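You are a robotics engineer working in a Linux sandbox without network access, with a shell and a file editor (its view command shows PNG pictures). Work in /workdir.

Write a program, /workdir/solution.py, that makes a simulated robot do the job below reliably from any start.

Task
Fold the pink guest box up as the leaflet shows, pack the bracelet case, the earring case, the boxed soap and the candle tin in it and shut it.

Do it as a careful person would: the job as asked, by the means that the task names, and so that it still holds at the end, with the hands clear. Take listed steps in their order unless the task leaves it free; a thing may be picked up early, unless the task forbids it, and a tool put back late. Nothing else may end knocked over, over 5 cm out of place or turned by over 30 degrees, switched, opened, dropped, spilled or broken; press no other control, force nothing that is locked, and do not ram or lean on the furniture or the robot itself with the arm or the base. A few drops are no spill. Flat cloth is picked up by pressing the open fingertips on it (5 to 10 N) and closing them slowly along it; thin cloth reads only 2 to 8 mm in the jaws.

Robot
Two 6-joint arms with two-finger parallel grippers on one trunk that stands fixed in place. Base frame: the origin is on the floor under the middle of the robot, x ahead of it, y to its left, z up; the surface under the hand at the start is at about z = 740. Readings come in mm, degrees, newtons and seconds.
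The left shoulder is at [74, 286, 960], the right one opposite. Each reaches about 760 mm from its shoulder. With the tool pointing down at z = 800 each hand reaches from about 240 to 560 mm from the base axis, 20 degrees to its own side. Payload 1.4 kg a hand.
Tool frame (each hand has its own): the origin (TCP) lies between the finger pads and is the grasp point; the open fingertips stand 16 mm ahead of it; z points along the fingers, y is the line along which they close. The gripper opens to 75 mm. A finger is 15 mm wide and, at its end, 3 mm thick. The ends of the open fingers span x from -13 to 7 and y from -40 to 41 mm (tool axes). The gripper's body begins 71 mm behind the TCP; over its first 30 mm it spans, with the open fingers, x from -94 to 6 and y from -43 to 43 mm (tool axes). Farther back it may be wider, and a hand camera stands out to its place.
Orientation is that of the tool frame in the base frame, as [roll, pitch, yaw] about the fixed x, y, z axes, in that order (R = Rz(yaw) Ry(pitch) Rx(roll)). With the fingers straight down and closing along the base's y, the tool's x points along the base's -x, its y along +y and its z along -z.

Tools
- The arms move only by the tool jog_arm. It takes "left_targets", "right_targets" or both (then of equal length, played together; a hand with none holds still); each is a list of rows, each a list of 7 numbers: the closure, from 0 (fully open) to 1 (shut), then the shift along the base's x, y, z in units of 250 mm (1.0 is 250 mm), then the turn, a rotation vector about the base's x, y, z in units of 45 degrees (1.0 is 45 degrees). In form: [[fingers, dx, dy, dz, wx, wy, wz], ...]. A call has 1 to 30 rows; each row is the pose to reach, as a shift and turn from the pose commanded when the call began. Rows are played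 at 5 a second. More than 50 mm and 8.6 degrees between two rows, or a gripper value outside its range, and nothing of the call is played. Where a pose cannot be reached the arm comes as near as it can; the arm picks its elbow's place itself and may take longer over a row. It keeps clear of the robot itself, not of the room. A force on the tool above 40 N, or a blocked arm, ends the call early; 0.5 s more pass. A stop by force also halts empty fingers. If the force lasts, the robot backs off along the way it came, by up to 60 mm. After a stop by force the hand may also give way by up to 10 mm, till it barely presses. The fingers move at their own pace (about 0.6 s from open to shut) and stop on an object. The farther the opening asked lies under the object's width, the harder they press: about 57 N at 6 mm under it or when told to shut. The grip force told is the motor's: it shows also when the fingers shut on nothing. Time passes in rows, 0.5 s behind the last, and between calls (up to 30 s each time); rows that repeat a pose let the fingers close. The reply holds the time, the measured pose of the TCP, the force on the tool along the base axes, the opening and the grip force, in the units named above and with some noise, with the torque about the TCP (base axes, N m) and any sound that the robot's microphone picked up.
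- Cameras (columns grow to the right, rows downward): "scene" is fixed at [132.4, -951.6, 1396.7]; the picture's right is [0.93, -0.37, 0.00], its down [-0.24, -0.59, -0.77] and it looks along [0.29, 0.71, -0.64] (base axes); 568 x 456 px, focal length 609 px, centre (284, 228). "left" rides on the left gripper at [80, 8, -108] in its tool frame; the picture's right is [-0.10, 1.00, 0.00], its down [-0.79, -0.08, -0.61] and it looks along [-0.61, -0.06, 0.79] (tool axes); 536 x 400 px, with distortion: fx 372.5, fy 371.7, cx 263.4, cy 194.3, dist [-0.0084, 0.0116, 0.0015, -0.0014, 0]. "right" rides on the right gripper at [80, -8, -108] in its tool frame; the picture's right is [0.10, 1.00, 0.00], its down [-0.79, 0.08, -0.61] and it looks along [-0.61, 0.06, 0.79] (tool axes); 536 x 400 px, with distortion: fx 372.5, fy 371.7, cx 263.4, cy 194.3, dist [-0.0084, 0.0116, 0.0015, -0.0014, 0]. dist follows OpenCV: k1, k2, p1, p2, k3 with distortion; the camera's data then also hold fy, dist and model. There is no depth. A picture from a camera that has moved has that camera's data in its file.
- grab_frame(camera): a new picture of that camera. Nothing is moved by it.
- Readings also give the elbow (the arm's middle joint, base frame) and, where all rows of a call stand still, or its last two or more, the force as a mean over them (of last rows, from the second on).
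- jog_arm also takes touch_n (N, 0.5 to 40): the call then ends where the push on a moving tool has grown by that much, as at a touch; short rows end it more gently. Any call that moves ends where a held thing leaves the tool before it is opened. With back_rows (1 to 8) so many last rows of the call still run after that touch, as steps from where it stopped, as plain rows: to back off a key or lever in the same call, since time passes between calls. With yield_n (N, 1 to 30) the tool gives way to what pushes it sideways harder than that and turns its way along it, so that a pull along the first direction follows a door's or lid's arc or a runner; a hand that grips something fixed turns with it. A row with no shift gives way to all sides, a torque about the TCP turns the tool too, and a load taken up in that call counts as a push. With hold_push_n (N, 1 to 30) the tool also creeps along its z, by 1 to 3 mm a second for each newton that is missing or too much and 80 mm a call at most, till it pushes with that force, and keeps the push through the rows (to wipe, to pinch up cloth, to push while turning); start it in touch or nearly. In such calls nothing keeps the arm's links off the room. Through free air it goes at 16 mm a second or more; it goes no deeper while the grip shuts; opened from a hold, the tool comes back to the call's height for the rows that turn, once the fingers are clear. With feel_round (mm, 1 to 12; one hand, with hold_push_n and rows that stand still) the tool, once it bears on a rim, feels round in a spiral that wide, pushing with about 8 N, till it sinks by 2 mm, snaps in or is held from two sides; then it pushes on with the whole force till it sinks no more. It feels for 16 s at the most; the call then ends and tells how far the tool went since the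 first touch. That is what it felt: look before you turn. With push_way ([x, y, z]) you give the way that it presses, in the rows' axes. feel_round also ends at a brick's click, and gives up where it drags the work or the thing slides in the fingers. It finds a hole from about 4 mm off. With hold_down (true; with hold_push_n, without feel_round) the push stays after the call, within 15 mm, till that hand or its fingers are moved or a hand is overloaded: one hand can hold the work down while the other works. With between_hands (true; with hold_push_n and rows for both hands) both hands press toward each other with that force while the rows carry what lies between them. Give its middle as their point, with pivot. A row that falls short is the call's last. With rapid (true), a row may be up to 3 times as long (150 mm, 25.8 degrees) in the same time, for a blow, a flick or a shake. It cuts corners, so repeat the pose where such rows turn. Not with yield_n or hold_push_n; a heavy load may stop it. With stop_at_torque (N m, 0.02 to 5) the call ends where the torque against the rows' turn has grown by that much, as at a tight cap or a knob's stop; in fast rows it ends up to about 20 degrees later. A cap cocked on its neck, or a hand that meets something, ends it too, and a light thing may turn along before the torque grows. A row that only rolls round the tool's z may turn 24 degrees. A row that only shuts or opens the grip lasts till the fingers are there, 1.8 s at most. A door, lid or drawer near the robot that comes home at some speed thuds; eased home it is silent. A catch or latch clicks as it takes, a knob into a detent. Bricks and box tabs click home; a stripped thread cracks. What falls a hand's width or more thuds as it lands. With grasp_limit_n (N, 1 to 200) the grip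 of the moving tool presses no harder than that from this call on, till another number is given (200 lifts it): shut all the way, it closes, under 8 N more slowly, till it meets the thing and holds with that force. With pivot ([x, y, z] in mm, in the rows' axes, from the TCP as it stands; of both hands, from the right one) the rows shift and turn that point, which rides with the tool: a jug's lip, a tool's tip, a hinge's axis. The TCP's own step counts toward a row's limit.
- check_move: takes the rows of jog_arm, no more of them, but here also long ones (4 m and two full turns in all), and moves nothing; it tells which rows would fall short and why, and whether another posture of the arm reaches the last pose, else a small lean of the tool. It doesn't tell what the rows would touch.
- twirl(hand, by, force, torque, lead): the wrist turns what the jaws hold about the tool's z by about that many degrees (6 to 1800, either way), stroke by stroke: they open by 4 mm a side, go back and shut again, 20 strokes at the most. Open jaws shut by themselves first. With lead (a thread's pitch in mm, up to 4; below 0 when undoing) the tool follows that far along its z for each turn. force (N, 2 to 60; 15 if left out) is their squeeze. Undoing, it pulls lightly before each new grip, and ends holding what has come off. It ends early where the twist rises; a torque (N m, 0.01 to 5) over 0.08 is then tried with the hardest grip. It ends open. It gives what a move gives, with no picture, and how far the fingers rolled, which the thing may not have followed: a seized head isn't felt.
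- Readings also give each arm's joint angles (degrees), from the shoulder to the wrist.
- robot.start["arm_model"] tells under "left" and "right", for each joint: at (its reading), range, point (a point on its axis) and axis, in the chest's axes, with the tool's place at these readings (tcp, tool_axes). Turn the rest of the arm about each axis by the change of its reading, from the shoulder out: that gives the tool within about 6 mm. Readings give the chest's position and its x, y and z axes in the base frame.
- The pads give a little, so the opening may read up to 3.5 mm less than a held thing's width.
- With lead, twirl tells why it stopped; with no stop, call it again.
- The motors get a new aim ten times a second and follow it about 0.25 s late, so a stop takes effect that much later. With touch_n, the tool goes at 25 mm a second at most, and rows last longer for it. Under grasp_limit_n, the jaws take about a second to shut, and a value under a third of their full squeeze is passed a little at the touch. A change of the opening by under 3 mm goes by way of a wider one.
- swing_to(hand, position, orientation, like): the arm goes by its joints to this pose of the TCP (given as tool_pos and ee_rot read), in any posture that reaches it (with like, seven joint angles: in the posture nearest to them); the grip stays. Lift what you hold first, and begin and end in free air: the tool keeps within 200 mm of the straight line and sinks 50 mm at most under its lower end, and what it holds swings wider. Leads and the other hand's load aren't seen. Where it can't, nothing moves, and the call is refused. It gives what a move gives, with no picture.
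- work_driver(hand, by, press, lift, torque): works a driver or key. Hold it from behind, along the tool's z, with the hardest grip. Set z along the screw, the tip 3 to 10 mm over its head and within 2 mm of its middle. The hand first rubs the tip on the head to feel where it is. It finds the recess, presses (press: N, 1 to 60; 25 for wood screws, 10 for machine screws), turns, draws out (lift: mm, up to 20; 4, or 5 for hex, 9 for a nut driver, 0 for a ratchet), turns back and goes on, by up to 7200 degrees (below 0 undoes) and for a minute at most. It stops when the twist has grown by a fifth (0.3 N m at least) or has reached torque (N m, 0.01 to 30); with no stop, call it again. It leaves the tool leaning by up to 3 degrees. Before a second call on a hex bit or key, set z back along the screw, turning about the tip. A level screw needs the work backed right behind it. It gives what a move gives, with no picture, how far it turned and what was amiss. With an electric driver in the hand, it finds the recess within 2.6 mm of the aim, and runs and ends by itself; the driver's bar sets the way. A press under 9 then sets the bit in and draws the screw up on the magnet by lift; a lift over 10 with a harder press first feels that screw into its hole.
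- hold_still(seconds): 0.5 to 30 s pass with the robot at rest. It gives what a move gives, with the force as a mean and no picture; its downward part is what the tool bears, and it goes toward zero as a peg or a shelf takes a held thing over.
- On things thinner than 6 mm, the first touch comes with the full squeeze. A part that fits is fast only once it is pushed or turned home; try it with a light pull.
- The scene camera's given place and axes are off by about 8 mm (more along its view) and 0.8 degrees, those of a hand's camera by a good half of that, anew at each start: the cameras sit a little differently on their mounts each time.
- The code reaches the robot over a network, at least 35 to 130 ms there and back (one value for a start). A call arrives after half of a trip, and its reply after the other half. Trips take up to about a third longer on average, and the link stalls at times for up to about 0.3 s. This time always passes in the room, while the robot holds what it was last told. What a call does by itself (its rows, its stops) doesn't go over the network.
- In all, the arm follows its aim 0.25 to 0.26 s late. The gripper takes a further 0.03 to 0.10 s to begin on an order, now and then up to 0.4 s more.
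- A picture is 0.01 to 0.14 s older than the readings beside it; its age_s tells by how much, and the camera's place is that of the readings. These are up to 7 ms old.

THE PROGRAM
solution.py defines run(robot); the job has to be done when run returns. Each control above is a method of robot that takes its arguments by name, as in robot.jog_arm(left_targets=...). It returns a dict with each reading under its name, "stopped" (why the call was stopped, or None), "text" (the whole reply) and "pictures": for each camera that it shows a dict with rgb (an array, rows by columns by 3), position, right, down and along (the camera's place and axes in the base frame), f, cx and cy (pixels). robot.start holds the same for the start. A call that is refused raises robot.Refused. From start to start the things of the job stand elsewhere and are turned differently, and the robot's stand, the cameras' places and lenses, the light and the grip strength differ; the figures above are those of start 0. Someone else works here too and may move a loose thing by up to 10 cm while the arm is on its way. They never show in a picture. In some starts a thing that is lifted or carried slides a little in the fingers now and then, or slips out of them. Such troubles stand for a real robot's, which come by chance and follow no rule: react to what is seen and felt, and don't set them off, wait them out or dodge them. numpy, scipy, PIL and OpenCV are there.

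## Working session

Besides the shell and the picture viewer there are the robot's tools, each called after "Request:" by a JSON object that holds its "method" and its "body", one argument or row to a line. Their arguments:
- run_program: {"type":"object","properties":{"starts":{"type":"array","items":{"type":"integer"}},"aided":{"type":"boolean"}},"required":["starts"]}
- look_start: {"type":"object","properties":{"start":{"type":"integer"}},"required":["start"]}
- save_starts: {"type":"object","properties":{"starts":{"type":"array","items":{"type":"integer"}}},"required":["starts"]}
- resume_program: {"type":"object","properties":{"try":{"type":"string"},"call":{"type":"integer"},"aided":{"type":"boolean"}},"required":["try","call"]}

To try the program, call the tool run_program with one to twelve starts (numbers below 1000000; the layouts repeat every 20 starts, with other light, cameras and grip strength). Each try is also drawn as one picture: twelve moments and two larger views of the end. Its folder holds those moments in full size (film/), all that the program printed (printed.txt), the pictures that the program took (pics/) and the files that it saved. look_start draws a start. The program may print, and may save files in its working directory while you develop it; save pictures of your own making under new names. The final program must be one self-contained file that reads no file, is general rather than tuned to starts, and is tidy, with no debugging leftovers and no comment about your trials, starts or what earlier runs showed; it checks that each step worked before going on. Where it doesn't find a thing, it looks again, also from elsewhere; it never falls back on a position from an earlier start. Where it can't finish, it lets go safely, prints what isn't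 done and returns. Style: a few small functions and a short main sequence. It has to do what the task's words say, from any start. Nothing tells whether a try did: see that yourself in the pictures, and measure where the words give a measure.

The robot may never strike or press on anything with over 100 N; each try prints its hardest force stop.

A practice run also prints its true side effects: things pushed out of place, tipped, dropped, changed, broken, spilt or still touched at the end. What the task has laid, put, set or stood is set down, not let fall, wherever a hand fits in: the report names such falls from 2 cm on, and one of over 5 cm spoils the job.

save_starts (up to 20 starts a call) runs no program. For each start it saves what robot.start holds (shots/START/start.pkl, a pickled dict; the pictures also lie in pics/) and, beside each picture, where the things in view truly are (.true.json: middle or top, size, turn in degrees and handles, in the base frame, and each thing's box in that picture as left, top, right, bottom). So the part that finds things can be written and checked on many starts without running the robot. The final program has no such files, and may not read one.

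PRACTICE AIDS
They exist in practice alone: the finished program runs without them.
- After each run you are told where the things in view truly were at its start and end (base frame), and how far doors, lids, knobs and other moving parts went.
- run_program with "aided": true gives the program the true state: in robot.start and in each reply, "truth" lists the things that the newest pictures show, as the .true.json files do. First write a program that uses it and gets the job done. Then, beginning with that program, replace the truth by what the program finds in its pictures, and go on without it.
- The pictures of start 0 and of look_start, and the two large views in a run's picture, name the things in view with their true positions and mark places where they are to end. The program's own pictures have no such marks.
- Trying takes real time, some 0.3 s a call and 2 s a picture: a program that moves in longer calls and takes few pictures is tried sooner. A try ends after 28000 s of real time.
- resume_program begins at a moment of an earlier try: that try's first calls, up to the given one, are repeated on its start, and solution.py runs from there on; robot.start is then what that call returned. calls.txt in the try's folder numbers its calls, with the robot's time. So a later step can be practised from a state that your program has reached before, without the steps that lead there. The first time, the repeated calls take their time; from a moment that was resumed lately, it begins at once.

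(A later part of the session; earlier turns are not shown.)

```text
start 178: the program ran to its end; ended at 1163 s after 490 calls; force stops 1, the hardest at 40 N; side effects: none; picture: runs/062_start178/film.png
truly, at the start (base frame, mm): pink guest box middle [444.0, -57.0, 750.0], turned 178.0 degrees; bracelet case middle [463.0, 255.0, 760.0], turned -132.0 degrees; pink guest box inside top [444.0, -59.0, 752.0], turned 178.0 degrees; earring case middle [575.0, 232.0, 762.0], turned -105.0 degrees; boxed soap middle [451.0, 390.0, 756.0], turned -30.0 degrees; candle tin middle [491.0, -617.0, 753.0], turned 141.0 degrees; pink guest box lid flap middle [432.0, -396.0, 750.0], turned to 0.0 degrees (shut 90.0, open 0.0); pink guest box right lid wing middle [333.0, -288.0, 750.0], turned to 0.0 degrees (shut 90.0, open 0.0); pink guest box lid middle [436.0, -288.0, 750.0], turned to 0.0 degrees (shut 90.0, open 0.0); pink guest box right back ear middle [327.0, -171.0, 750.0], turned to 0.0 degrees (shut 90.0, open 0.0); pink guest box left lid wing middle [538.0, -295.0, 750.0], turned to 0.0 degrees (shut 90.0, open 0.0); pink guest box back wall middle [440.0, -175.0, 750.0], turned to -0.0 degrees (shut 90.0, open 0.0)
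truly, at the end (base frame, mm): pink guest box middle [416.0, -20.0, 750.0], turned 178.0 degrees; pink guest box wall top middle [419.0, 69.0, 804.0], turned to 89.4 degrees (shut 90.0, open 0.0); pink guest box front wall middle [419.0, 72.0, 777.0], turned to 89.5 degrees (shut 90.0, open 0.0); pink guest box lid flap middle [419.0, 61.0, 775.0], turned to 86.2 degrees (shut 90.0, open 0.0); pink guest box right back ear middle [356.0, -106.0, 777.0], turned to 89.5 degrees (shut 90.0, open 0.0); pink guest box back wall middle [413.0, -112.0, 777.0], turned to 88.4 degrees (shut 90.0, open 0.0); pink guest box lid middle [416.0, -26.0, 800.0], turned to 93.7 degrees (shut 90.0, open 0.0); packing board middle [443.0, -79.0, 744.0], turned -92.0 degrees; pink guest box right side middle [330.0, -17.0, 777.0], turned to 89.6 degrees (shut 90.0, open 0.0); pink guest box right lid wing middle [334.0, -21.0, 779.0], turned to 90.2 degrees (shut 90.0, open 0.0); pink guest box left side middle [503.0, -22.0, 777.0], turned to 89.8 degrees (shut 90.0, open 0.0)
truly, parts that move: pink guest box lid flap turns from 90 (shut) to 0 (open) degrees: 0 at the start, 0 to 118.2 on the way, 86.2 at the end; pink guest box right lid wing turns from 90 (shut) to 0 (open) degrees: 0 at the start, 0 to 158 on the way, 90.2 at the end; pink guest box lid turns from 90 (shut) to 0 (open) degrees: 0 at the start, -1.6 to 93.7 on the way, 93.7 at the end; pink guest box right back ear turns from 90 (shut) to 0 (open) degrees: 0 at the start, -75 to 157.6 on the way, 89.5 at the end; pink guest box left lid wing turns from 90 (shut) to 0 (open) degrees: 0 at the start, 0 to 168.9 on the way, 96.9 at the end; pink guest box back wall turns from 90 (shut) to 0 (open) degrees: -0 at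 the start, -0.3 to 90.5 on the way, 88.4 at the end; pink guest box right side turns from 90 (shut) to 0 (open) degrees: -0 at the start, -0 to 160 on the way, 89.6 at the end; pink guest box right front ear turns from 90 (shut) to 0 (open) degrees: -0 at the start, -75 to 150.5 on the way, 89.6 at the end

start 179: the program ran to its end; ended at 1332 s after 569 calls; force stops 0; side effects: none; picture: runs/062_start179/film.png
truly, at the start (base frame, mm): pink guest box middle [498.0, -78.0, 750.0], turned 180.0 degrees; bracelet case middle [628.0, 296.0, 760.0], turned 0.0 degrees; pink guest box inside top [498.0, -80.0, 752.0], turned 180.0 degrees; earring case middle [640.0, 125.0, 762.0], turned 93.0 degrees; boxed soap middle [393.0, 190.0, 760.0], turned 145.0 degrees; candle tin middle [511.0, -510.0, 762.0], turned -143.0 degrees; pink guest box right side middle [385.0, -78.0, 750.0], turned to 0.0 degrees (shut 90.0, open 0.0); pink guest box right back ear middle [385.0, -196.0, 750.0], turned to 0.0 degrees (shut 90.0, open 0.0); pink guest box right front ear middle [385.0, 39.0, 750.0], turned to -0.0 degrees (shut 90.0, open 0.0); packing board middle [498.0, -100.0, 744.0], turned -90.0 degrees; pink guest box back wall middle [498.0, -197.0, 750.0], turned to -0.0 degrees (shut 90.0, open 0.0); pink guest box right lid wing middle [395.0, -313.0, 750.0], turned to 0.0 degrees (shut 90.0, open 0.0); pink guest box front wall middle [498.0, 40.0, 750.0], turned to -0.0 degrees (shut 90.0, open 0.0); pink guest box lid middle [498.0, -310.0, 750.0], turned to 0.0 degrees (shut 90.0, open 0.0); pink guest box wall top middle [498.0, 70.0, 750.0], turned to -0.0 degrees (shut 90.0, open 0.0); pink guest box inner wall middle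 [498.0, 99.0, 750.0], turned to 0.0 degrees (shut 90.0, open 0.0)
truly, at the end (base frame, mm): pink guest box middle [396.0, 19.0, 750.0], turned -180.0 degrees; pink guest box wall top middle [396.0, 107.0, 804.0], turned to 89.7 degrees (shut 90.0, open 0.0); pink guest box front wall middle [396.0, 111.0, 777.0], turned to 89.5 degrees (shut 90.0, open 0.0); pink guest box inner wall middle [396.0, 104.0, 777.0], turned to 89.5 degrees (shut 90.0, open 0.0); pink guest box right back ear middle [340.0, -70.0, 777.0], turned to 90.1 degrees (shut 90.0, open 0.0); pink guest box lid flap middle [396.0, 99.0, 776.0], turned to 85.8 degrees (shut 90.0, open 0.0); pink guest box back wall middle [397.0, -74.0, 777.0], turned to 87.8 degrees (shut 90.0, open 0.0); packing board middle [498.0, -100.0, 744.0], turned -90.0 degrees; pink guest box lid middle [396.0, 12.0, 801.0], turned to 94.0 degrees (shut 90.0, open 0.0); pink guest box right lid wing middle [314.0, 14.0, 780.0], turned to 89.6 degrees (shut 90.0, open 0.0); pink guest box right side middle [310.0, 18.0, 777.0], turned to 89.9 degrees (shut 90.0, open 0.0); pink guest box left lid wing middle [476.0, 15.0, 780.0], turned to 96.1 degrees (shut 90.0, open 0.0); pink guest box left side middle [483.0, 20.0, 777.0], turned to 89.9 degrees (shut 90.0, open 0.0)
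truly, parts that move: pink guest box right side turns from 90 (shut) to 0 (open) degrees: 0 at the start, 0 to 158.5 on the way, 89.9 at the end; pink guest box right back ear turns from 90 (shut) to 0 (open) degrees: 0 at the start, -65.8 to 156.9 on the way, 90.1 at the end; pink guest box right front ear turns from 90 (shut) to 0 (open) degrees: -0 at the start, -70.4 to 149.7 on the way, 89.6 at the end; pink guest box back wall turns from 90 (shut) to 0 (open) degrees: -0 at the start, -0.4 to 90.5 on the way, 87.8 at the end; pink guest box right lid wing turns from 90 (shut) to 0 (open) degrees: 0 at the start, 0 to 163.3 on the way, 89.6 at the end; pink guest box front wall turns from 90 (shut) to 0 (open) degrees: -0 at the start, -0.2 to 90.5 on the way, 89.5 at the end; pink guest box lid turns from 90 (shut) to 0 (open) degrees: 0 at the start, -1.6 to 94 on the way, 94 at the end; pink guest box wall top turns from 90 (shut) to 0 (open) degrees: -0 at the start, -0 to 97.2 on the way, 89.7 at the end

start 180: the program ran to its end; ended at 1391 s after 599 calls; force stops 0; side effects: none; picture: runs/062_start180/film.png
truly, at the start (base frame, mm): pink guest box middle [433.0, -181.0, 750.0], turned 179.0 degrees; bracelet case middle [338.0, 202.0, 760.0], turned -40.0 degrees; pink guest box inside top [433.0, -183.0, 752.0], turned 179.0 degrees; earring case middle [384.0, 73.0, 762.0], turned 19.0 degrees; boxed soap middle [470.0, 200.0, 760.0], turned 52.0 degrees; candle tin middle [433.0, -608.0, 762.0], turned 136.0 degrees; pink guest box right side middle [320.0, -179.0, 750.0], turned to 0.0 degrees (shut 90.0, open 0.0); pink guest box right back ear middle [318.0, -297.0, 750.0], turned to 0.0 degrees (shut 90.0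, open 0.0); packing board middle [433.0, -203.0, 744.0], turned -91.0 degrees; pink guest box back wall middle [431.0, -299.0, 750.0], turned to -0.0 degrees (shut 90.0, open 0.0); pink guest box inner wall middle [436.0, -3.0, 750.0], turned to 0.0 degrees (shut 90.0, open 0.0); pink guest box right front ear middle [322.0, -62.0, 750.0], turned to -0.0 degrees (shut 90.0, open 0.0); pink guest box wall top middle [435.0, -33.0, 750.0], turned to -0.0 degrees (shut 90.0, open 0.0); pink guest box front wall middle [435.0, -63.0, 750.0], turned to -0.0 degrees (shut 90.0, open 0.0); pink guest box right lid wing middle [326.0, -414.0, 750.0], turned to 0.0 degrees (shut 90.0, open 0.0); pink guest box lid middle [429.0, -412.0, 750.0], turned to 0.0 degrees (shut 90.0, open 0.0)
truly, at the end (base frame, mm): pink guest box middle [414.0, -18.0, 750.0], turned 178.0 degrees; packing board middle [433.0, -203.0, 744.0], turned -91.0 degrees; pink guest box wall top middle [417.0, 71.0, 804.0], turned to 87.8 degrees (shut 90.0, open 0.0); pink guest box right front ear middle [360.0, 73.0, 777.0], turned to 89.6 degrees (shut 90.0, open 0.0); pink guest box front wall middle [418.0, 74.0, 777.0], turned to 89.5 degrees (shut 90.0, open 0.0); pink guest box back wall middle [411.0, -110.0, 777.0], turned to 88.2 degrees (shut 90.0, open 0.0); pink guest box inner wall middle [417.0, 67.0, 778.0], turned to 91.4 degrees (shut 90.0, open 0.0); pink guest box lid flap middle [417.0, 63.0, 775.0], turned to 86.0 degrees (shut 90.0, open 0.0); pink guest box lid middle [414.0, -24.0, 800.0], turned to 93.9 degrees (shut 90.0, open 0.0); pink guest box right side middle [328.0, -14.0, 777.0], turned to 89.6 degrees (shut 90.0, open 0.0); pink guest box right lid wing middle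 [332.0, -18.0, 779.0], turned to 90.3 degrees (shut 90.0, open 0.0); pink guest box left side middle [501.0, -21.0, 777.0], turned to 89.8 degrees (shut 90.0, open 0.0); guest box leaflet middle [759.0, -238.0, 873.0], turned -96.0 degrees
truly, parts that move: pink guest box right side turns from 90 (shut) to 0 (open) degrees: 0 at the start, 0 to 158.8 on the way, 89.6 at the end; pink guest box right back ear turns from 90 (shut) to 0 (open) degrees: 0 at the start, -66.6 to 156.9 on the way, 89.5 at the end; pink guest box back wall turns from 90 (shut) to 0 (open) degrees: -0 at the start, -0.4 to 90.5 on the way, 88.2 at the end; pink guest box inner wall turns from 90 (shut) to 0 (open) degrees: 0 at the start, 0 to 111 on the way, 91.4 at the end; pink guest box right front ear turns from 90 (shut) to 0 (open) degrees: -0 at the start, -71.3 to 149.7 on the way, 89.6 at the end; pink guest box wall top turns from 90 (shut) to 0 (open) degrees: -0 at the start, -0 to 97.4 on the way, 87.8 at the end; pink guest box front wall turns from 90 (shut) to 0 (open) degrees: -0 at the start, -0.2 to 90.4 on the way, 89.5 at the end; pink guest box right lid wing turns from 90 (shut) to 0 (open) degrees: 0 at the start, 0 to 161.8 on the way, 90.3 at the end

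start 183: the program ran to its end; ended at 1356 s after 585 calls; force stops 0; side effects: none; picture: runs/062_start183/film.png
truly, at the start (base frame, mm): pink guest box middle [298.0, -178.0, 750.0], turned -180.0 degrees; bracelet case middle [278.0, 227.0, 760.0], turned -147.0 degrees; pink guest box inside top [298.0, -180.0, 752.0], turned -180.0 degrees; earring case middle [258.0, 77.0, 762.0], turned -139.0 degrees; boxed soap middle [481.0, 60.0, 756.0], turned -156.0 degrees; candle tin middle [256.0, -619.0, 762.0], turned -97.0 degrees; pink guest box inner wall middle [298.0, -1.0, 750.0], turned to 0.0 degrees (shut 90.0, open 0.0); pink guest box wall top middle [298.0, -30.0, 750.0], turned to -0.0 degrees (shut 90.0, open 0.0); pink guest box front wall middle [298.0, -60.0, 750.0], turned to -0.0 degrees (shut 90.0, open 0.0); pink guest box back wall middle [298.0, -297.0, 750.0], turned to -0.0 degrees (shut 90.0, open 0.0); pink guest box right front ear middle [185.0, -61.0, 750.0], turned to -0.0 degrees (shut 90.0, open 0.0); packing board middle [298.0, -200.0, 744.0], turned -90.0 degrees; pink guest box right back ear middle [185.0, -296.0, 750.0], turned to 0.0 degrees (shut 90.0, open 0.0); pink guest box left front ear middle [411.0, -61.0, 750.0], turned to -0.0 degrees (shut 90.0, open 0.0); pink guest box left back ear middle [411.0, -296.0, 750.0], turned to 0.0 degrees (shut 90.0, open 0.0); pink guest box right side middle [185.0, -178.0, 750.0], turned to -0.0 degrees (shut 90.0, open 0.0)
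truly, at the end (base frame, mm): pink guest box middle [379.0, -26.0, 750.0], turned 180.0 degrees; packing board middle [298.0, -200.0, 744.0], turned -90.0 degrees; pink guest box wall top middle [379.0, 62.0, 804.0], turned to 87.7 degrees (shut 90.0, open 0.0); pink guest box front wall middle [379.0, 66.0, 777.0], turned to 89.5 degrees (shut 90.0, open 0.0); pink guest box inner wall middle [379.0, 58.0, 778.0], turned to 91.5 degrees (shut 90.0, open 0.0); pink guest box back wall middle [379.0, -118.0, 777.0], turned to 89.8 degrees (shut 90.0, open 0.0); pink guest box lid flap middle [379.0, 55.0, 775.0], turned to 87.8 degrees (shut 90.0, open 0.0); guest box leaflet middle [598.0, -252.0, 873.0], turned -97.0 degrees; pink guest box lid middle [379.0, -31.0, 800.0], turned to 92.4 degrees (shut 90.0, open 0.0); pink guest box right side middle [292.0, -26.0, 777.0], turned to 89.9 degrees (shut 90.0, open 0.0); pink guest box left lid wing middle [461.0, -29.0, 779.0], turned to 90.3 degrees (shut 90.0, open 0.0); pink guest box left side middle [466.0, -26.0, 777.0], turned to 89.5 degrees (shut 90.0, open 0.0)
truly, parts that move: pink guest box inner wall turns from 90 (shut) to 0 (open) degrees: 0 at the start, -0.1 to 111.6 on the way, 91.5 at the end; pink guest box wall top turns from 90 (shut) to 0 (open) degrees: -0 at the start, -0 to 97.2 on the way, 87.7 at the end; pink guest box front wall turns from 90 (shut) to 0 (open) degrees: -0 at the start, -0.6 to 90.2 on the way, 89.5 at the end; pink guest box back wall turns from 90 (shut) to 0 (open) degrees: -0 at the start, -0.2 to 90.5 on the way, 89.8 at the end; pink guest box right front ear turns from 90 (shut) to 0 (open) degrees: -0 at the start, -68.2 to 150 on the way, 89.6 at the end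; pink guest box right back ear turns from 90 (shut) to 0 (open) degrees: 0 at the start, -68.2 to 158.1 on the way, 90.4 at the end; pink guest box left front ear turns from 90 (shut) to 0 (open) degrees: -0 at the start, -30.8 to 150.4 on the way, 89.6 at the end; pink guest box left back ear turns from 90 (shut) to 0 (open) degrees: 0 at the start, -31.2 to 156.7 on the way, 89.6 at the end

start 184: the program ran to its end; ended at 1408 s after 572 calls; force stops 2, the hardest at 43 N; side effects: none; picture: runs/062_start184/film.png
truly, at the start (base frame, mm): pink guest box middle [282.0, -139.0, 750.0], turned 180.0 degrees; bracelet case middle [315.0, 296.0, 758.0], turned 128.0 degrees; pink guest box inside top [282.0, -141.0, 752.0], turned 180.0 degrees; earring case middle [276.0, 151.0, 762.0], turned -112.0 degrees; boxed soap middle [366.0, 106.0, 760.0], turned -152.0 degrees; candle tin middle [350.0, -575.0, 762.0], turned 50.0 degrees; pink guest box left back ear middle [394.0, -258.0, 750.0], turned to 0.0 degrees (shut 90.0, open 0.0); pink guest box back wall middle [281.0, -258.0, 750.0], turned to -0.0 degrees (shut 90.0, open 0.0); pink guest box left lid wing middle [383.0, -375.0, 750.0], turned to 0.0 degrees (shut 90.0, open 0.0); pink guest box left side middle [395.0, -140.0, 750.0], turned to -0.0 degrees (shut 90.0, open 0.0); packing board middle [282.0, -161.0, 744.0], turned -90.0 degrees; pink guest box lid middle [281.0, -371.0, 750.0], turned to 0.0 degrees (shut 90.0, open 0.0); pink guest box inner wall middle [283.0, 38.0, 750.0], turned to 0.0 degrees (shut 90.0, open 0.0); pink guest box wall top middle [283.0, 9.0, 750.0], turned to -0.0 degrees (shut 90.0, open 0.0); pink guest box front wall middle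 [283.0, -21.0, 750.0], turned to -0.0 degrees (shut 90.0, open 0.0); pink guest box right lid wing middle [178.0, -374.0, 750.0], turned to 0.0 degrees (shut 90.0, open 0.0)
truly, at the end (base frame, mm): pink guest box middle [382.0, 28.0, 750.0], turned -178.0 degrees; packing board middle [282.0, -161.0, 744.0], turned -90.0 degrees; pink guest box wall top middle [379.0, 116.0, 804.0], turned to 89.7 degrees (shut 90.0, open 0.0); pink guest box right back ear middle [328.0, -63.0, 777.0], turned to 89.5 degrees (shut 90.0, open 0.0); pink guest box back wall middle [385.0, -65.0, 777.0], turned to 88.2 degrees (shut 90.0, open 0.0); pink guest box front wall middle [379.0, 119.0, 777.0], turned to 89.5 degrees (shut 90.0, open 0.0); pink guest box inner wall middle [379.0, 112.0, 777.0], turned to 89.5 degrees (shut 90.0, open 0.0); pink guest box lid flap middle [379.0, 108.0, 775.0], turned to 85.9 degrees (shut 90.0, open 0.0); pink guest box lid middle [383.0, 21.0, 800.0], turned to 94.0 degrees (shut 90.0, open 0.0); pink guest box right lid wing middle [300.0, 21.0, 779.0], turned to 89.8 degrees (shut 90.0, open 0.0); pink guest box right side middle [296.0, 25.0, 777.0], turned to 89.6 degrees (shut 90.0, open 0.0); guest box leaflet middle [622.0, -121.0, 873.0], turned -94.0 degrees; pink guest box left side middle [469.0, 31.0, 777.0], turned to 89.9 degrees (shut 90.0, open 0.0)
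truly, parts that move: pink guest box left back ear turns from 90 (shut) to 0 (open) degrees: 0 at the start, -75.1 to 157 on the way, 90.1 at the end; pink guest box back wall turns from 90 (shut) to 0 (open) degrees: -0 at the start, -0.4 to 90.5 on the way, 88.2 at the end; pink guest box left lid wing turns from 90 (shut) to 0 (open) degrees: 0 at the start, 0 to 157.8 on the way, 90.2 at the end; pink guest box left side turns from 90 (shut) to 0 (open) degrees: -0 at the start, -0 to 160.1 on the way, 89.9 at the end; pink guest box lid turns from 90 (shut) to 0 (open) degrees: 0 at the start, -3.3 to 94 on the way, 94 at the end; pink guest box inner wall turns from 90 (shut) to 0 (open) degrees: 0 at the start, -0.2 to 109.7 on the way, 89.5 at the end; pink guest box wall top turns from 90 (shut) to 0 (open) degrees: -0 at the start, -0 to 97.3 on the way, 89.7 at the end; pink guest box front wall turns from 90 (shut) to 0 (open) degrees: -0 at the start, -0.7 to 90.5 on the way, 89.5 at the end

start 186: the program ran to its end; ended at 1330 s after 577 calls; force stops 1, the hardest at 40 N; side effects: none; picture: runs/062_start186/film.png
truly, at the start (base frame, mm): pink guest box middle [448.0, -28.0, 750.0], turned 179.0 degrees; bracelet case middle [542.0, 348.0, 760.0], turned -179.0 degrees; pink guest box inside top [448.0, -30.0, 752.0], turned 179.0 degrees; earring case middle [311.0, 179.0, 762.0], turned -176.0 degrees; boxed soap middle [405.0, 372.0, 760.0], turned 118.0 degrees; candle tin middle [414.0, -431.0, 762.0], turned -20.0 degrees; pink guest box right back ear middle [333.0, -143.0, 750.0], turned to 0.0 degrees (shut 90.0, open 0.0); pink guest box right side middle [335.0, -26.0, 750.0], turned to 0.0 degrees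 (shut 90.0, open 0.0); pink guest box back wall middle [446.0, -146.0, 750.0], turned to -0.0 degrees (shut 90.0, open 0.0); pink guest box right lid wing middle [340.0, -261.0, 750.0], turned to 0.0 degrees (shut 90.0, open 0.0); packing board middle [448.0, -50.0, 744.0], turned -91.0 degrees; pink guest box right front ear middle [338.0, 92.0, 750.0], turned to -0.0 degrees (shut 90.0, open 0.0); pink guest box inner wall middle [452.0, 149.0, 750.0], turned to 0.0 degrees (shut 90.0, open 0.0); pink guest box lid middle [443.0, -259.0, 750.0], turned to 0.0 degrees (shut 90.0, open 0.0); pink guest box wall top middle [451.0, 120.0, 750.0], turned to -0.0 degrees (shut 90.0, open 0.0); pink guest box front wall middle [451.0, 90.0, 750.0], turned to -0.0 degrees (shut 90.0, open 0.0)
truly, at the end (base frame, mm): pink guest box middle [386.0, -10.0, 750.0], turned -180.0 degrees; pink guest box wall top middle [386.0, 79.0, 804.0], turned to 89.4 degrees (shut 90.0, open 0.0); pink guest box front wall middle [386.0, 82.0, 777.0], turned to 89.5 degrees (shut 90.0, open 0.0); pink guest box inner wall middle [386.0, 75.0, 777.0], turned to 89.8 degrees (shut 90.0, open 0.0); pink guest box right back ear middle [330.0, -98.0, 777.0], turned to 90.1 degrees (shut 90.0, open 0.0); pink guest box back wall middle [387.0, -102.0, 777.0], turned to 87.8 degrees (shut 90.0, open 0.0); pink guest box lid flap middle [386.0, 70.0, 775.0], turned to 85.4 degrees (shut 90.0, open 0.0); pink guest box lid middle [386.0, -17.0, 800.0], turned to 94.4 degrees (shut 90.0, open 0.0); pink guest box right side middle [300.0, -10.0, 777.0], turned to 89.9 degrees (shut 90.0, open 0.0); pink guest box right lid wing middle [305.0, -15.0, 779.0], turned to 91.2 degrees (shut 90.0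, open 0.0); packing board middle [448.0, -50.0, 744.0], turned -91.0 degrees; pink guest box left side middle [473.0, -9.0, 777.0], turned to 89.9 degrees (shut 90.0, open 0.0)
truly, parts that move: pink guest box right back ear turns from 90 (shut) to 0 (open) degrees: 0 at the start, -75.2 to 156.5 on the way, 90.1 at the end; pink guest box right side turns from 90 (shut) to 0 (open) degrees: 0 at the start, 0 to 160.1 on the way, 89.9 at the end; pink guest box back wall turns from 90 (shut) to 0 (open) degrees: -0 at the start, -0.2 to 90.5 on the way, 87.8 at the end; pink guest box right lid wing turns from 90 (shut) to 0 (open) degrees: 0 at the start, 0 to 163.5 on the way, 91.2 at the end; pink guest box right front ear turns from 90 (shut) to 0 (open) degrees: -0 at the start, -75.3 to 150.4 on the way, 89.6 at the end; pink guest box inner wall turns from 90 (shut) to 0 (open) degrees: 0 at the start, -1.2 to 112.5 on the way, 89.8 at the end; pink guest box lid turns from 90 (shut) to 0 (open) degrees: 0 at the start, -1.3 to 94.4 on the way, 94.4 at the end; pink guest box wall top turns from 90 (shut) to 0 (open) degrees: -0 at the start, -0 to 97.2 on the way, 89.4 at the end
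```

```bash
cd /workdir; for d in runs/062_start*; do echo "$(basename $d | cut -c10-) $(tail -1 $d/log.txt | cut -c1-40) | $(grep RETRY $d/log.txt | sed -E "s/RETRY ([A-Za-z]*)\('([^']{0,28})[^[]*\['attempt', '([a-z_]*)', '([a-z_]*)'(, '([a-z_]*)')?.*/\2@\3.\4.\6/" | tr '\n' ';' | cut -c1-260)"; done; awk '/KEPT raise_lid/{p=1} p{print}' runs/062_start176/log.txt | grep -v "closing\|home" | cut -c1-150 | tail -n +22 | head -48
```

```text
172 DONE | 
173 DONE | the left hand missed the box@raise_lid.press.;
174 DONE | 
175 DONE | 
176 KEPT failed 737 1507.5 cpu 356 | the candle tin was not found@pack_all.pack.shift_item;the candle tin was not found@recover.find_items.;the candle tin was not found@recover.find_items.;the candle tin was not found@recover.find_items.;the candle tin was not found@recover.find_items.;
177 DONE | 
178 DONE | 
179 DONE | RETRY Failed('the back wall would not stay up') ['attempt', 'raise_lid'];the hands have no room@raise_lid.choose.;
180 DONE | stopped in row 7 (left hand)@fold_sides.fold_up.sweep;stopped in row 7 (left hand)@fold_sides.fold_up.sweep;stopped in row 7 (left hand)@fold_sides.fold_up.sweep;stopped in row 7 (left hand)@fold_sides.fold_up.sweep;
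183 DONE | 
184 DONE | RETRY Failed('the back wall would not stay up') ['attempt', 'raise_lid'];
186 DONE | the right arm could not swin@fold_sides.fold_up.lift;
    fit boxed so [-50.  52.  12.] 0.68 1.22 err [1.2 0.8 1.3] -1 tilt 1/0
room right 0.88
    fit candle t [ -12. -500.    0.] 0.81 1.12 err [ 3.7 -0.1 -0.7] -0 tilt 1/0
467 at [-51.   8.] -1   | r [ -11. -500.   -1.] off [ 1. -2.  3.] w 74 g 0 f [-1.  0.  1.]
468 shut [-51.   8.] -1   | r [ -12. -500.   -4.] off [ 0. -2.  1.] w 52 g 26 f [ 0. -1.  1.]
    fit candle t [ -99. -402.  131.] 0.78 0.81 err [ 4.3 -0.3 -1.3] 0 tilt 1/0
   seat [-0.8 -0.2 -3.9]
473 down [-51.   8.] -1   | r [-102. -399.    4.] off [-1. -1. -2.] w 52 g 26 f [ 1. -1.  3.]
    fit candle t [-102. -400.    8.] 0.84 1.12 err [ 1.7 -1.9 -2.1] -0 tilt 0/0
room right 0.88
    fit candle t [-102. -400.    8.] 0.83 1.12 err [ 2.4 -1.8 -2.2] -0 tilt 1/0
482 at [-51.   8.] -1   | r [-101. -400.    5.] off [ 1. -2.  2.] w 75 g 0 f [-2. -0. -1.]
483 shut [-51.   8.] -1   | r [-101. -399.    4.] off [ 1. -2.  0.] w 52 g 27 f [ 0. -1.  1.]
   ! 484 ['stopped in row 10 (right hand): the held thing left the tool; the commanded pose is now the measured one']
RETRY Failed('the candle tin was not found') ['attempt', 'pack_all', 'pack', 'shift_item', 'find_again', 'find_items']
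527 retry [-51.   8.] -1   
537 see [-51.  10.] -0.2 q0.58 err [-0.2  2. ] 0.5  own 0.58/0.58 0.58/0.58
RETRY Failed('the candle tin was not found') ['attempt', 'recover', 'find_items']
569 retry [-51.   8.] -1   
579 see [-53.   6.] -0.4 q0.60 err [-2.1 -1.3] 0.4  own 0.60/0.60 0.60/0.60
RETRY Failed('the candle tin was not found') ['attempt', 'recover', 'find_items']
611 retry [-51.   8.] -1   
621 see [-53.   9.] -0.6 q0.75 err [-2.4  0.9] 0.2  own 0.75/0.75
RETRY Failed('the candle tin was not found') ['attempt', 'recover', 'find_items']
653 retry [-51.   8.] -1   
663 see [-52.   9.] -0.5 q0.77 err [-1.2  0.9] 0.3  own 0.77/0.77
RETRY Failed('the candle tin was not found') ['attempt', 'recover', 'find_items']
695 retry [-51.   8.] -1   
705 see [-52.   7.] -0.6 q0.77 err [-1.  -0.3] 0.1  own 0.77/0.77
FAILED packing the items Failed('the candle tin was not found') ['attempt', 'recover', 'find_items']
737 end [-51.   8.] -1   
KEPT failed 737 1507.5 cpu 356
```

```bash
cd /workdir; ls runs/062_start176 runs/062_start176/film; sed -n '484,488p' runs/062_start176/calls.txt | cut -c1-700; python3 - <<'EOF'
import cv2
im=cv2.imread('/workdir/runs/062_start176/film.png'); print(im.shape)
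h=im.shape[0]; cv2.imwrite('/workdir/w/a.png',im[int(h*.58):])
EOF
```

```text
runs/062_start176:
calls.txt
film
film.png
log.txt
pics
printed.txt
solution.py
state_failed.pkl
state_find_items.pkl
state_fold_back_ears.pkl
state_fold_front.pkl
state_fold_front_ears.pkl
state_fold_sides.pkl
state_fold_wings_and_flap.pkl
state_get_ready.pkl
state_raise_lid.pkl
views.pkl

runs/062_start176/film:
00_0s.png
01_32s.png
02_73s.png
03_169s.png
04_246s.png
05_350s.png
06_501s.png
07_703s.png
08_945s.png
09_1167s.png
10_1367s.png
11_1516s.png
484 1137.7 s jog_arm
485 1139.3 s hold_still
486 1140.9 s jog_arm
487 1141.7 s swing_to
488 1143.9 s jog_arm
(1000, 1280, 3)
```

View /workdir/w/a.png

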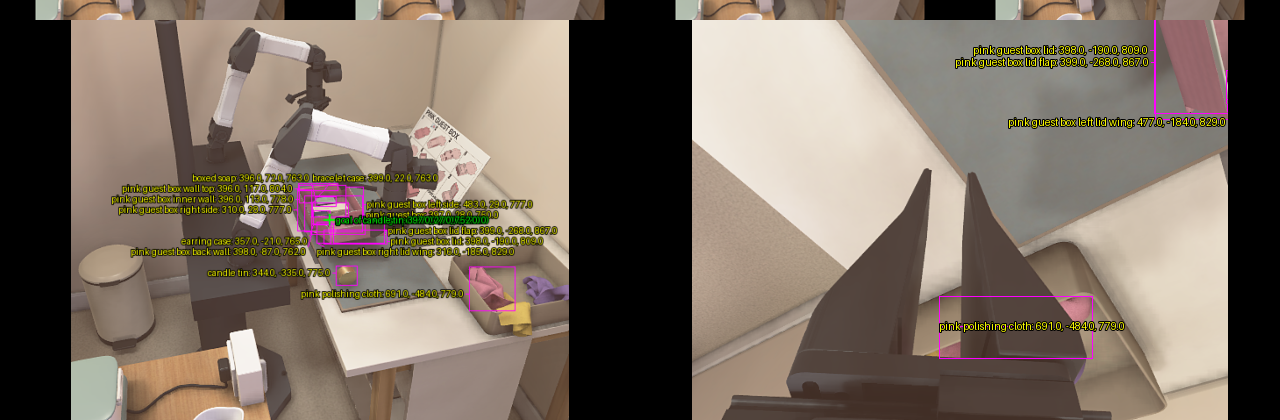

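```bash
cd /workdir; for s in 179 184 173; do echo == $s; awk '/KEPT fold_wings/{p=1} p{print} /KEPT raise_lid/{exit}' runs/062_start$s/log.txt | grep -v "closing\|home\|fit \|seat" | cut -c1-150; done; echo == 180; grep -m1 -B7 -A9 RETRY runs/062_start180/log.txt | cut -c1-190
```

```text
== 179
KEPT fold_wings_and_flap 394 938.5 cpu 220
room right 6.08
   press [ 0.7  3.6 -3.5]
399 up [-80. 191.] -3 15 L=12 Wn=90 P=71 | r [-174.    7.  163.] off [-10. -21.  10.] w 3 g 14 f [ -8. -10.  -0.]
401 rest [-81. 153.] 1  L=-1 | r [-164.  -85.  122.] off [-0.  2. -0.] w 30 g 0 f [1. 0. 0.]
406 see [-83. 152.] 0.9 q0.73 err [-2.4 -0.7] -0.1 B=2/1 L=-1/-1 own 0.73/0.49
RETRY Failed('the back wall would not stay up') ['attempt', 'raise_lid']
406 retry [-81. 153.] 1   
416 see [-83. 154.] 0.6 q0.69 err [-2.3  1.2] -0.4 B=2/1 L=-2/-1 own 0.69/0.16 0.69/0.16 0.52/0.16
room None -inf
RETRY NoRoom('the hands have no room') ['attempt', 'raise_lid', 'choose']
416 retry [-81. 153.] 1   
425 see [-83. 153.] 0.8 q0.67 err [-1.6  0.1] -0.2 B=-2/1 L=3/-1 own 0.67/0.13 0.67/0.13 0.55/0.15
bring [416.4  70.8] [-16.9 -59.7   0. ] -1
432 see [-104.  100.] 1.2 q0.80 err [-2.2  0.1] 0.2 Sf=93/90 Sn=90/90 own 0.80/0.95
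bring [395.1  17.7] [ 4.6 -6.7  0. ] -1
439 see [-106.  102.] 1.1 q0.88 err [-2.8  2.9] 0.1 Sf=91/90 Sn=90/90 own 0.88/0.95
bring [393.5  19.4] [ 6.2 -8.5  0. ] -1
446 see [-102.   94.] 1.0 q0.87 err [-1.3  0.9] -0.0 Sf=92/90 Sn=90/90 own 0.87/0.94
room right 6.1
   press [ 0.3  4.7 -1.8]
451 up [-102.   93.] 0 3 L=8 | r [-185.   11.  157.] off [-2. -4.  3.] w 3 g 8 f [1. 0. 0.]
453 rest [-102.   93.] 0  L=-1 | r [-182.  -95.  122.] off [-1.  2. -1.] w 30 g 0 f [1. 1. 0.]
458 see [-102.   91.] -0.2 q0.82 err [ 0.1 -2.3] -0.2 B=26/25 L=-1/-1 own 0.82/0.71
KEPT raise_lid 458 1136.2 cpu 292
== 184
KEPT fold_wings_and_flap 454 1135.5 cpu 283
room right 6.1
   press [ 1.2  1.3 -3.8]
459 up [103. 208.] -6 9 L=10 Wn=83 P=66 | r [ 14.  25. 156.] off [ -5. -11.   1.] w 3 g 12 f [-2. -5.  0.]
461 rest [102. 166.] 2  L=-3 Wn=89 | r [ 19. -76. 123.] off [-1.  1.  0.] w 30 g 0 f [1. 0. 0.]
466 see [100. 164.] 2.1 q0.82 err [-2.5 -1.6] -0.2 B=6/5 L=-2/-3 own 0.82/0.75
RETRY Failed('the back wall would not stay up') ['attempt', 'raise_lid']
466 retry [102. 166.] 2  B=5 
476 see [100. 165.] 2.0 q0.67 err [-1.8 -0.3] -0.3 B=4/5 L=-2/-3 own 0.67/0.53
room right 6.1
   press [ 0.8  4.  -1.3]
481 up [100. 166.] 1 3 B=73 L=5 | r [ 20.  75. 159.] off [ -1. -10.   5.] w 2 g 15 f [ -5. -11.  -1.]
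483 rest [101. 166.] 1  L=-2 | r [ 22. -20. 124.] off [-3.  4. -1.] w 30 g 0 f [0. 1. 1.]
488 see [100. 162.] 1.9 q0.81 err [-1.3 -3.9] 0.5 B=25/24 L=-2/-2 own 0.81/0.76
KEPT raise_lid 488 1231.6 cpu 302
== 173
KEPT fold_wings_and_flap 392 912.0 cpu 202
room right 6.1
   press [-14.3  29.9 -42.1]
RETRY Failed('the left hand missed the box') ['attempt', 'raise_lid', 'press']
395 retry [-4. 48.] -1  L=-0 P=70 
405 see [ 0. 42.] -2.0 q0.89 err [ 1.  -0.1] -0.0 B=-0/0 L=1/-0 own 0.89/0.87
room right 6.1
   press [ 0.9  4.4 -2.6]
410 up [-3. 42.] -3 3 L=6 Wn=90 | r [-88. -42. 159.] off [ -4. -11.   4.] w 3 g 13 f [-3. -6.  0.]
412 rest [-2. 42.] -3  L=-1 | r [ -90. -143.  122.] off [-1.  2. -0.] w 30 g 0 f [-2. -1. -0.]
417 see [ 1. 43.] -3.6 q0.76 err [3.2 0.7] -0.6 B=26/25 L=-2/-1 own 0.76/0.80
KEPT raise_lid 417 981.1 cpu 215
== 180
153 held [-84.  59.] -1  Sf=6 | r [-7. -9.  2.] off [-26.   0.   3.] w 13 g 0 f [-1.  1. 15.]
158 see [-83.  58.] -0.9 q0.80 err [ 1.  -0.7] 0.2 Sf=5/6 own 0.80/0.97
161 edge [-83.  59.] -1   | r [23. -7. -3.] off [ 1.  2. -1.] w 64 g 13 f [ 6.  1. 17.]
163 held [-86.  60.] -1  Sf=18 | r [ 3. -9.  2.] off [-20.   0.   4.] w 18 g 0 f [-1.  0. 14.]
168 see [-87.  59.] -0.6 q0.75 err [-1.4  0.2] 0.5 Sf=18/18 own 0.75/0.94
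   sweep right [111.1 -67.1   5.4] 0 [ 0.8 82.   0. ] 44.0
   ! 172 ['stopped in row 7 (left hand): the arm was blocked (hand on something outside); the commanded pose is now the measured one']
RETRY HeldUp('stopped in row 7 (left hand): the arm was blocked (hand on something outside); the commanded pose is now the measured one') ['attempt', 'fold_sides', 'fold_up', 'sweep', 'press
172 retry [-86.  59.] -1   
182 see [-86.  60.] -0.3 q0.71 err [1.1 0.1] 0.8 Sf=19/18 Eff=1/1 Ebf=-1/0 own 0.71/0.68
   sweep right [111.5 -66.5   5.4] 0 [ 0.4 82.   0. ] 44.0
   ! 186 ['stopped in row 7 (left hand): the arm was blocked (hand on something outside); the commanded pose is now the measured one']
RETRY HeldUp('stopped in row 7 (left hand): the arm was blocked (hand on something outside); the commanded pose is now the measured one') ['attempt', 'fold_sides', 'fold_up', 'sweep', 'press
186 retry [-87.  60.] -1   
196 see [-88.  60.] -0.4 q0.76 err [-1.1 -0. ] -0.4 Sf=18/18 Eff=1/1 Ebf=-0/0 own 0.76/0.72
   sweep right [111.3 -66.8   5.4] 0 [ 0.6 82.   0. ] 44.0
   ! 200 ['stopped in row 7 (left hand): the arm was blocked (hand on something outside); the commanded pose is now the measured one']
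```

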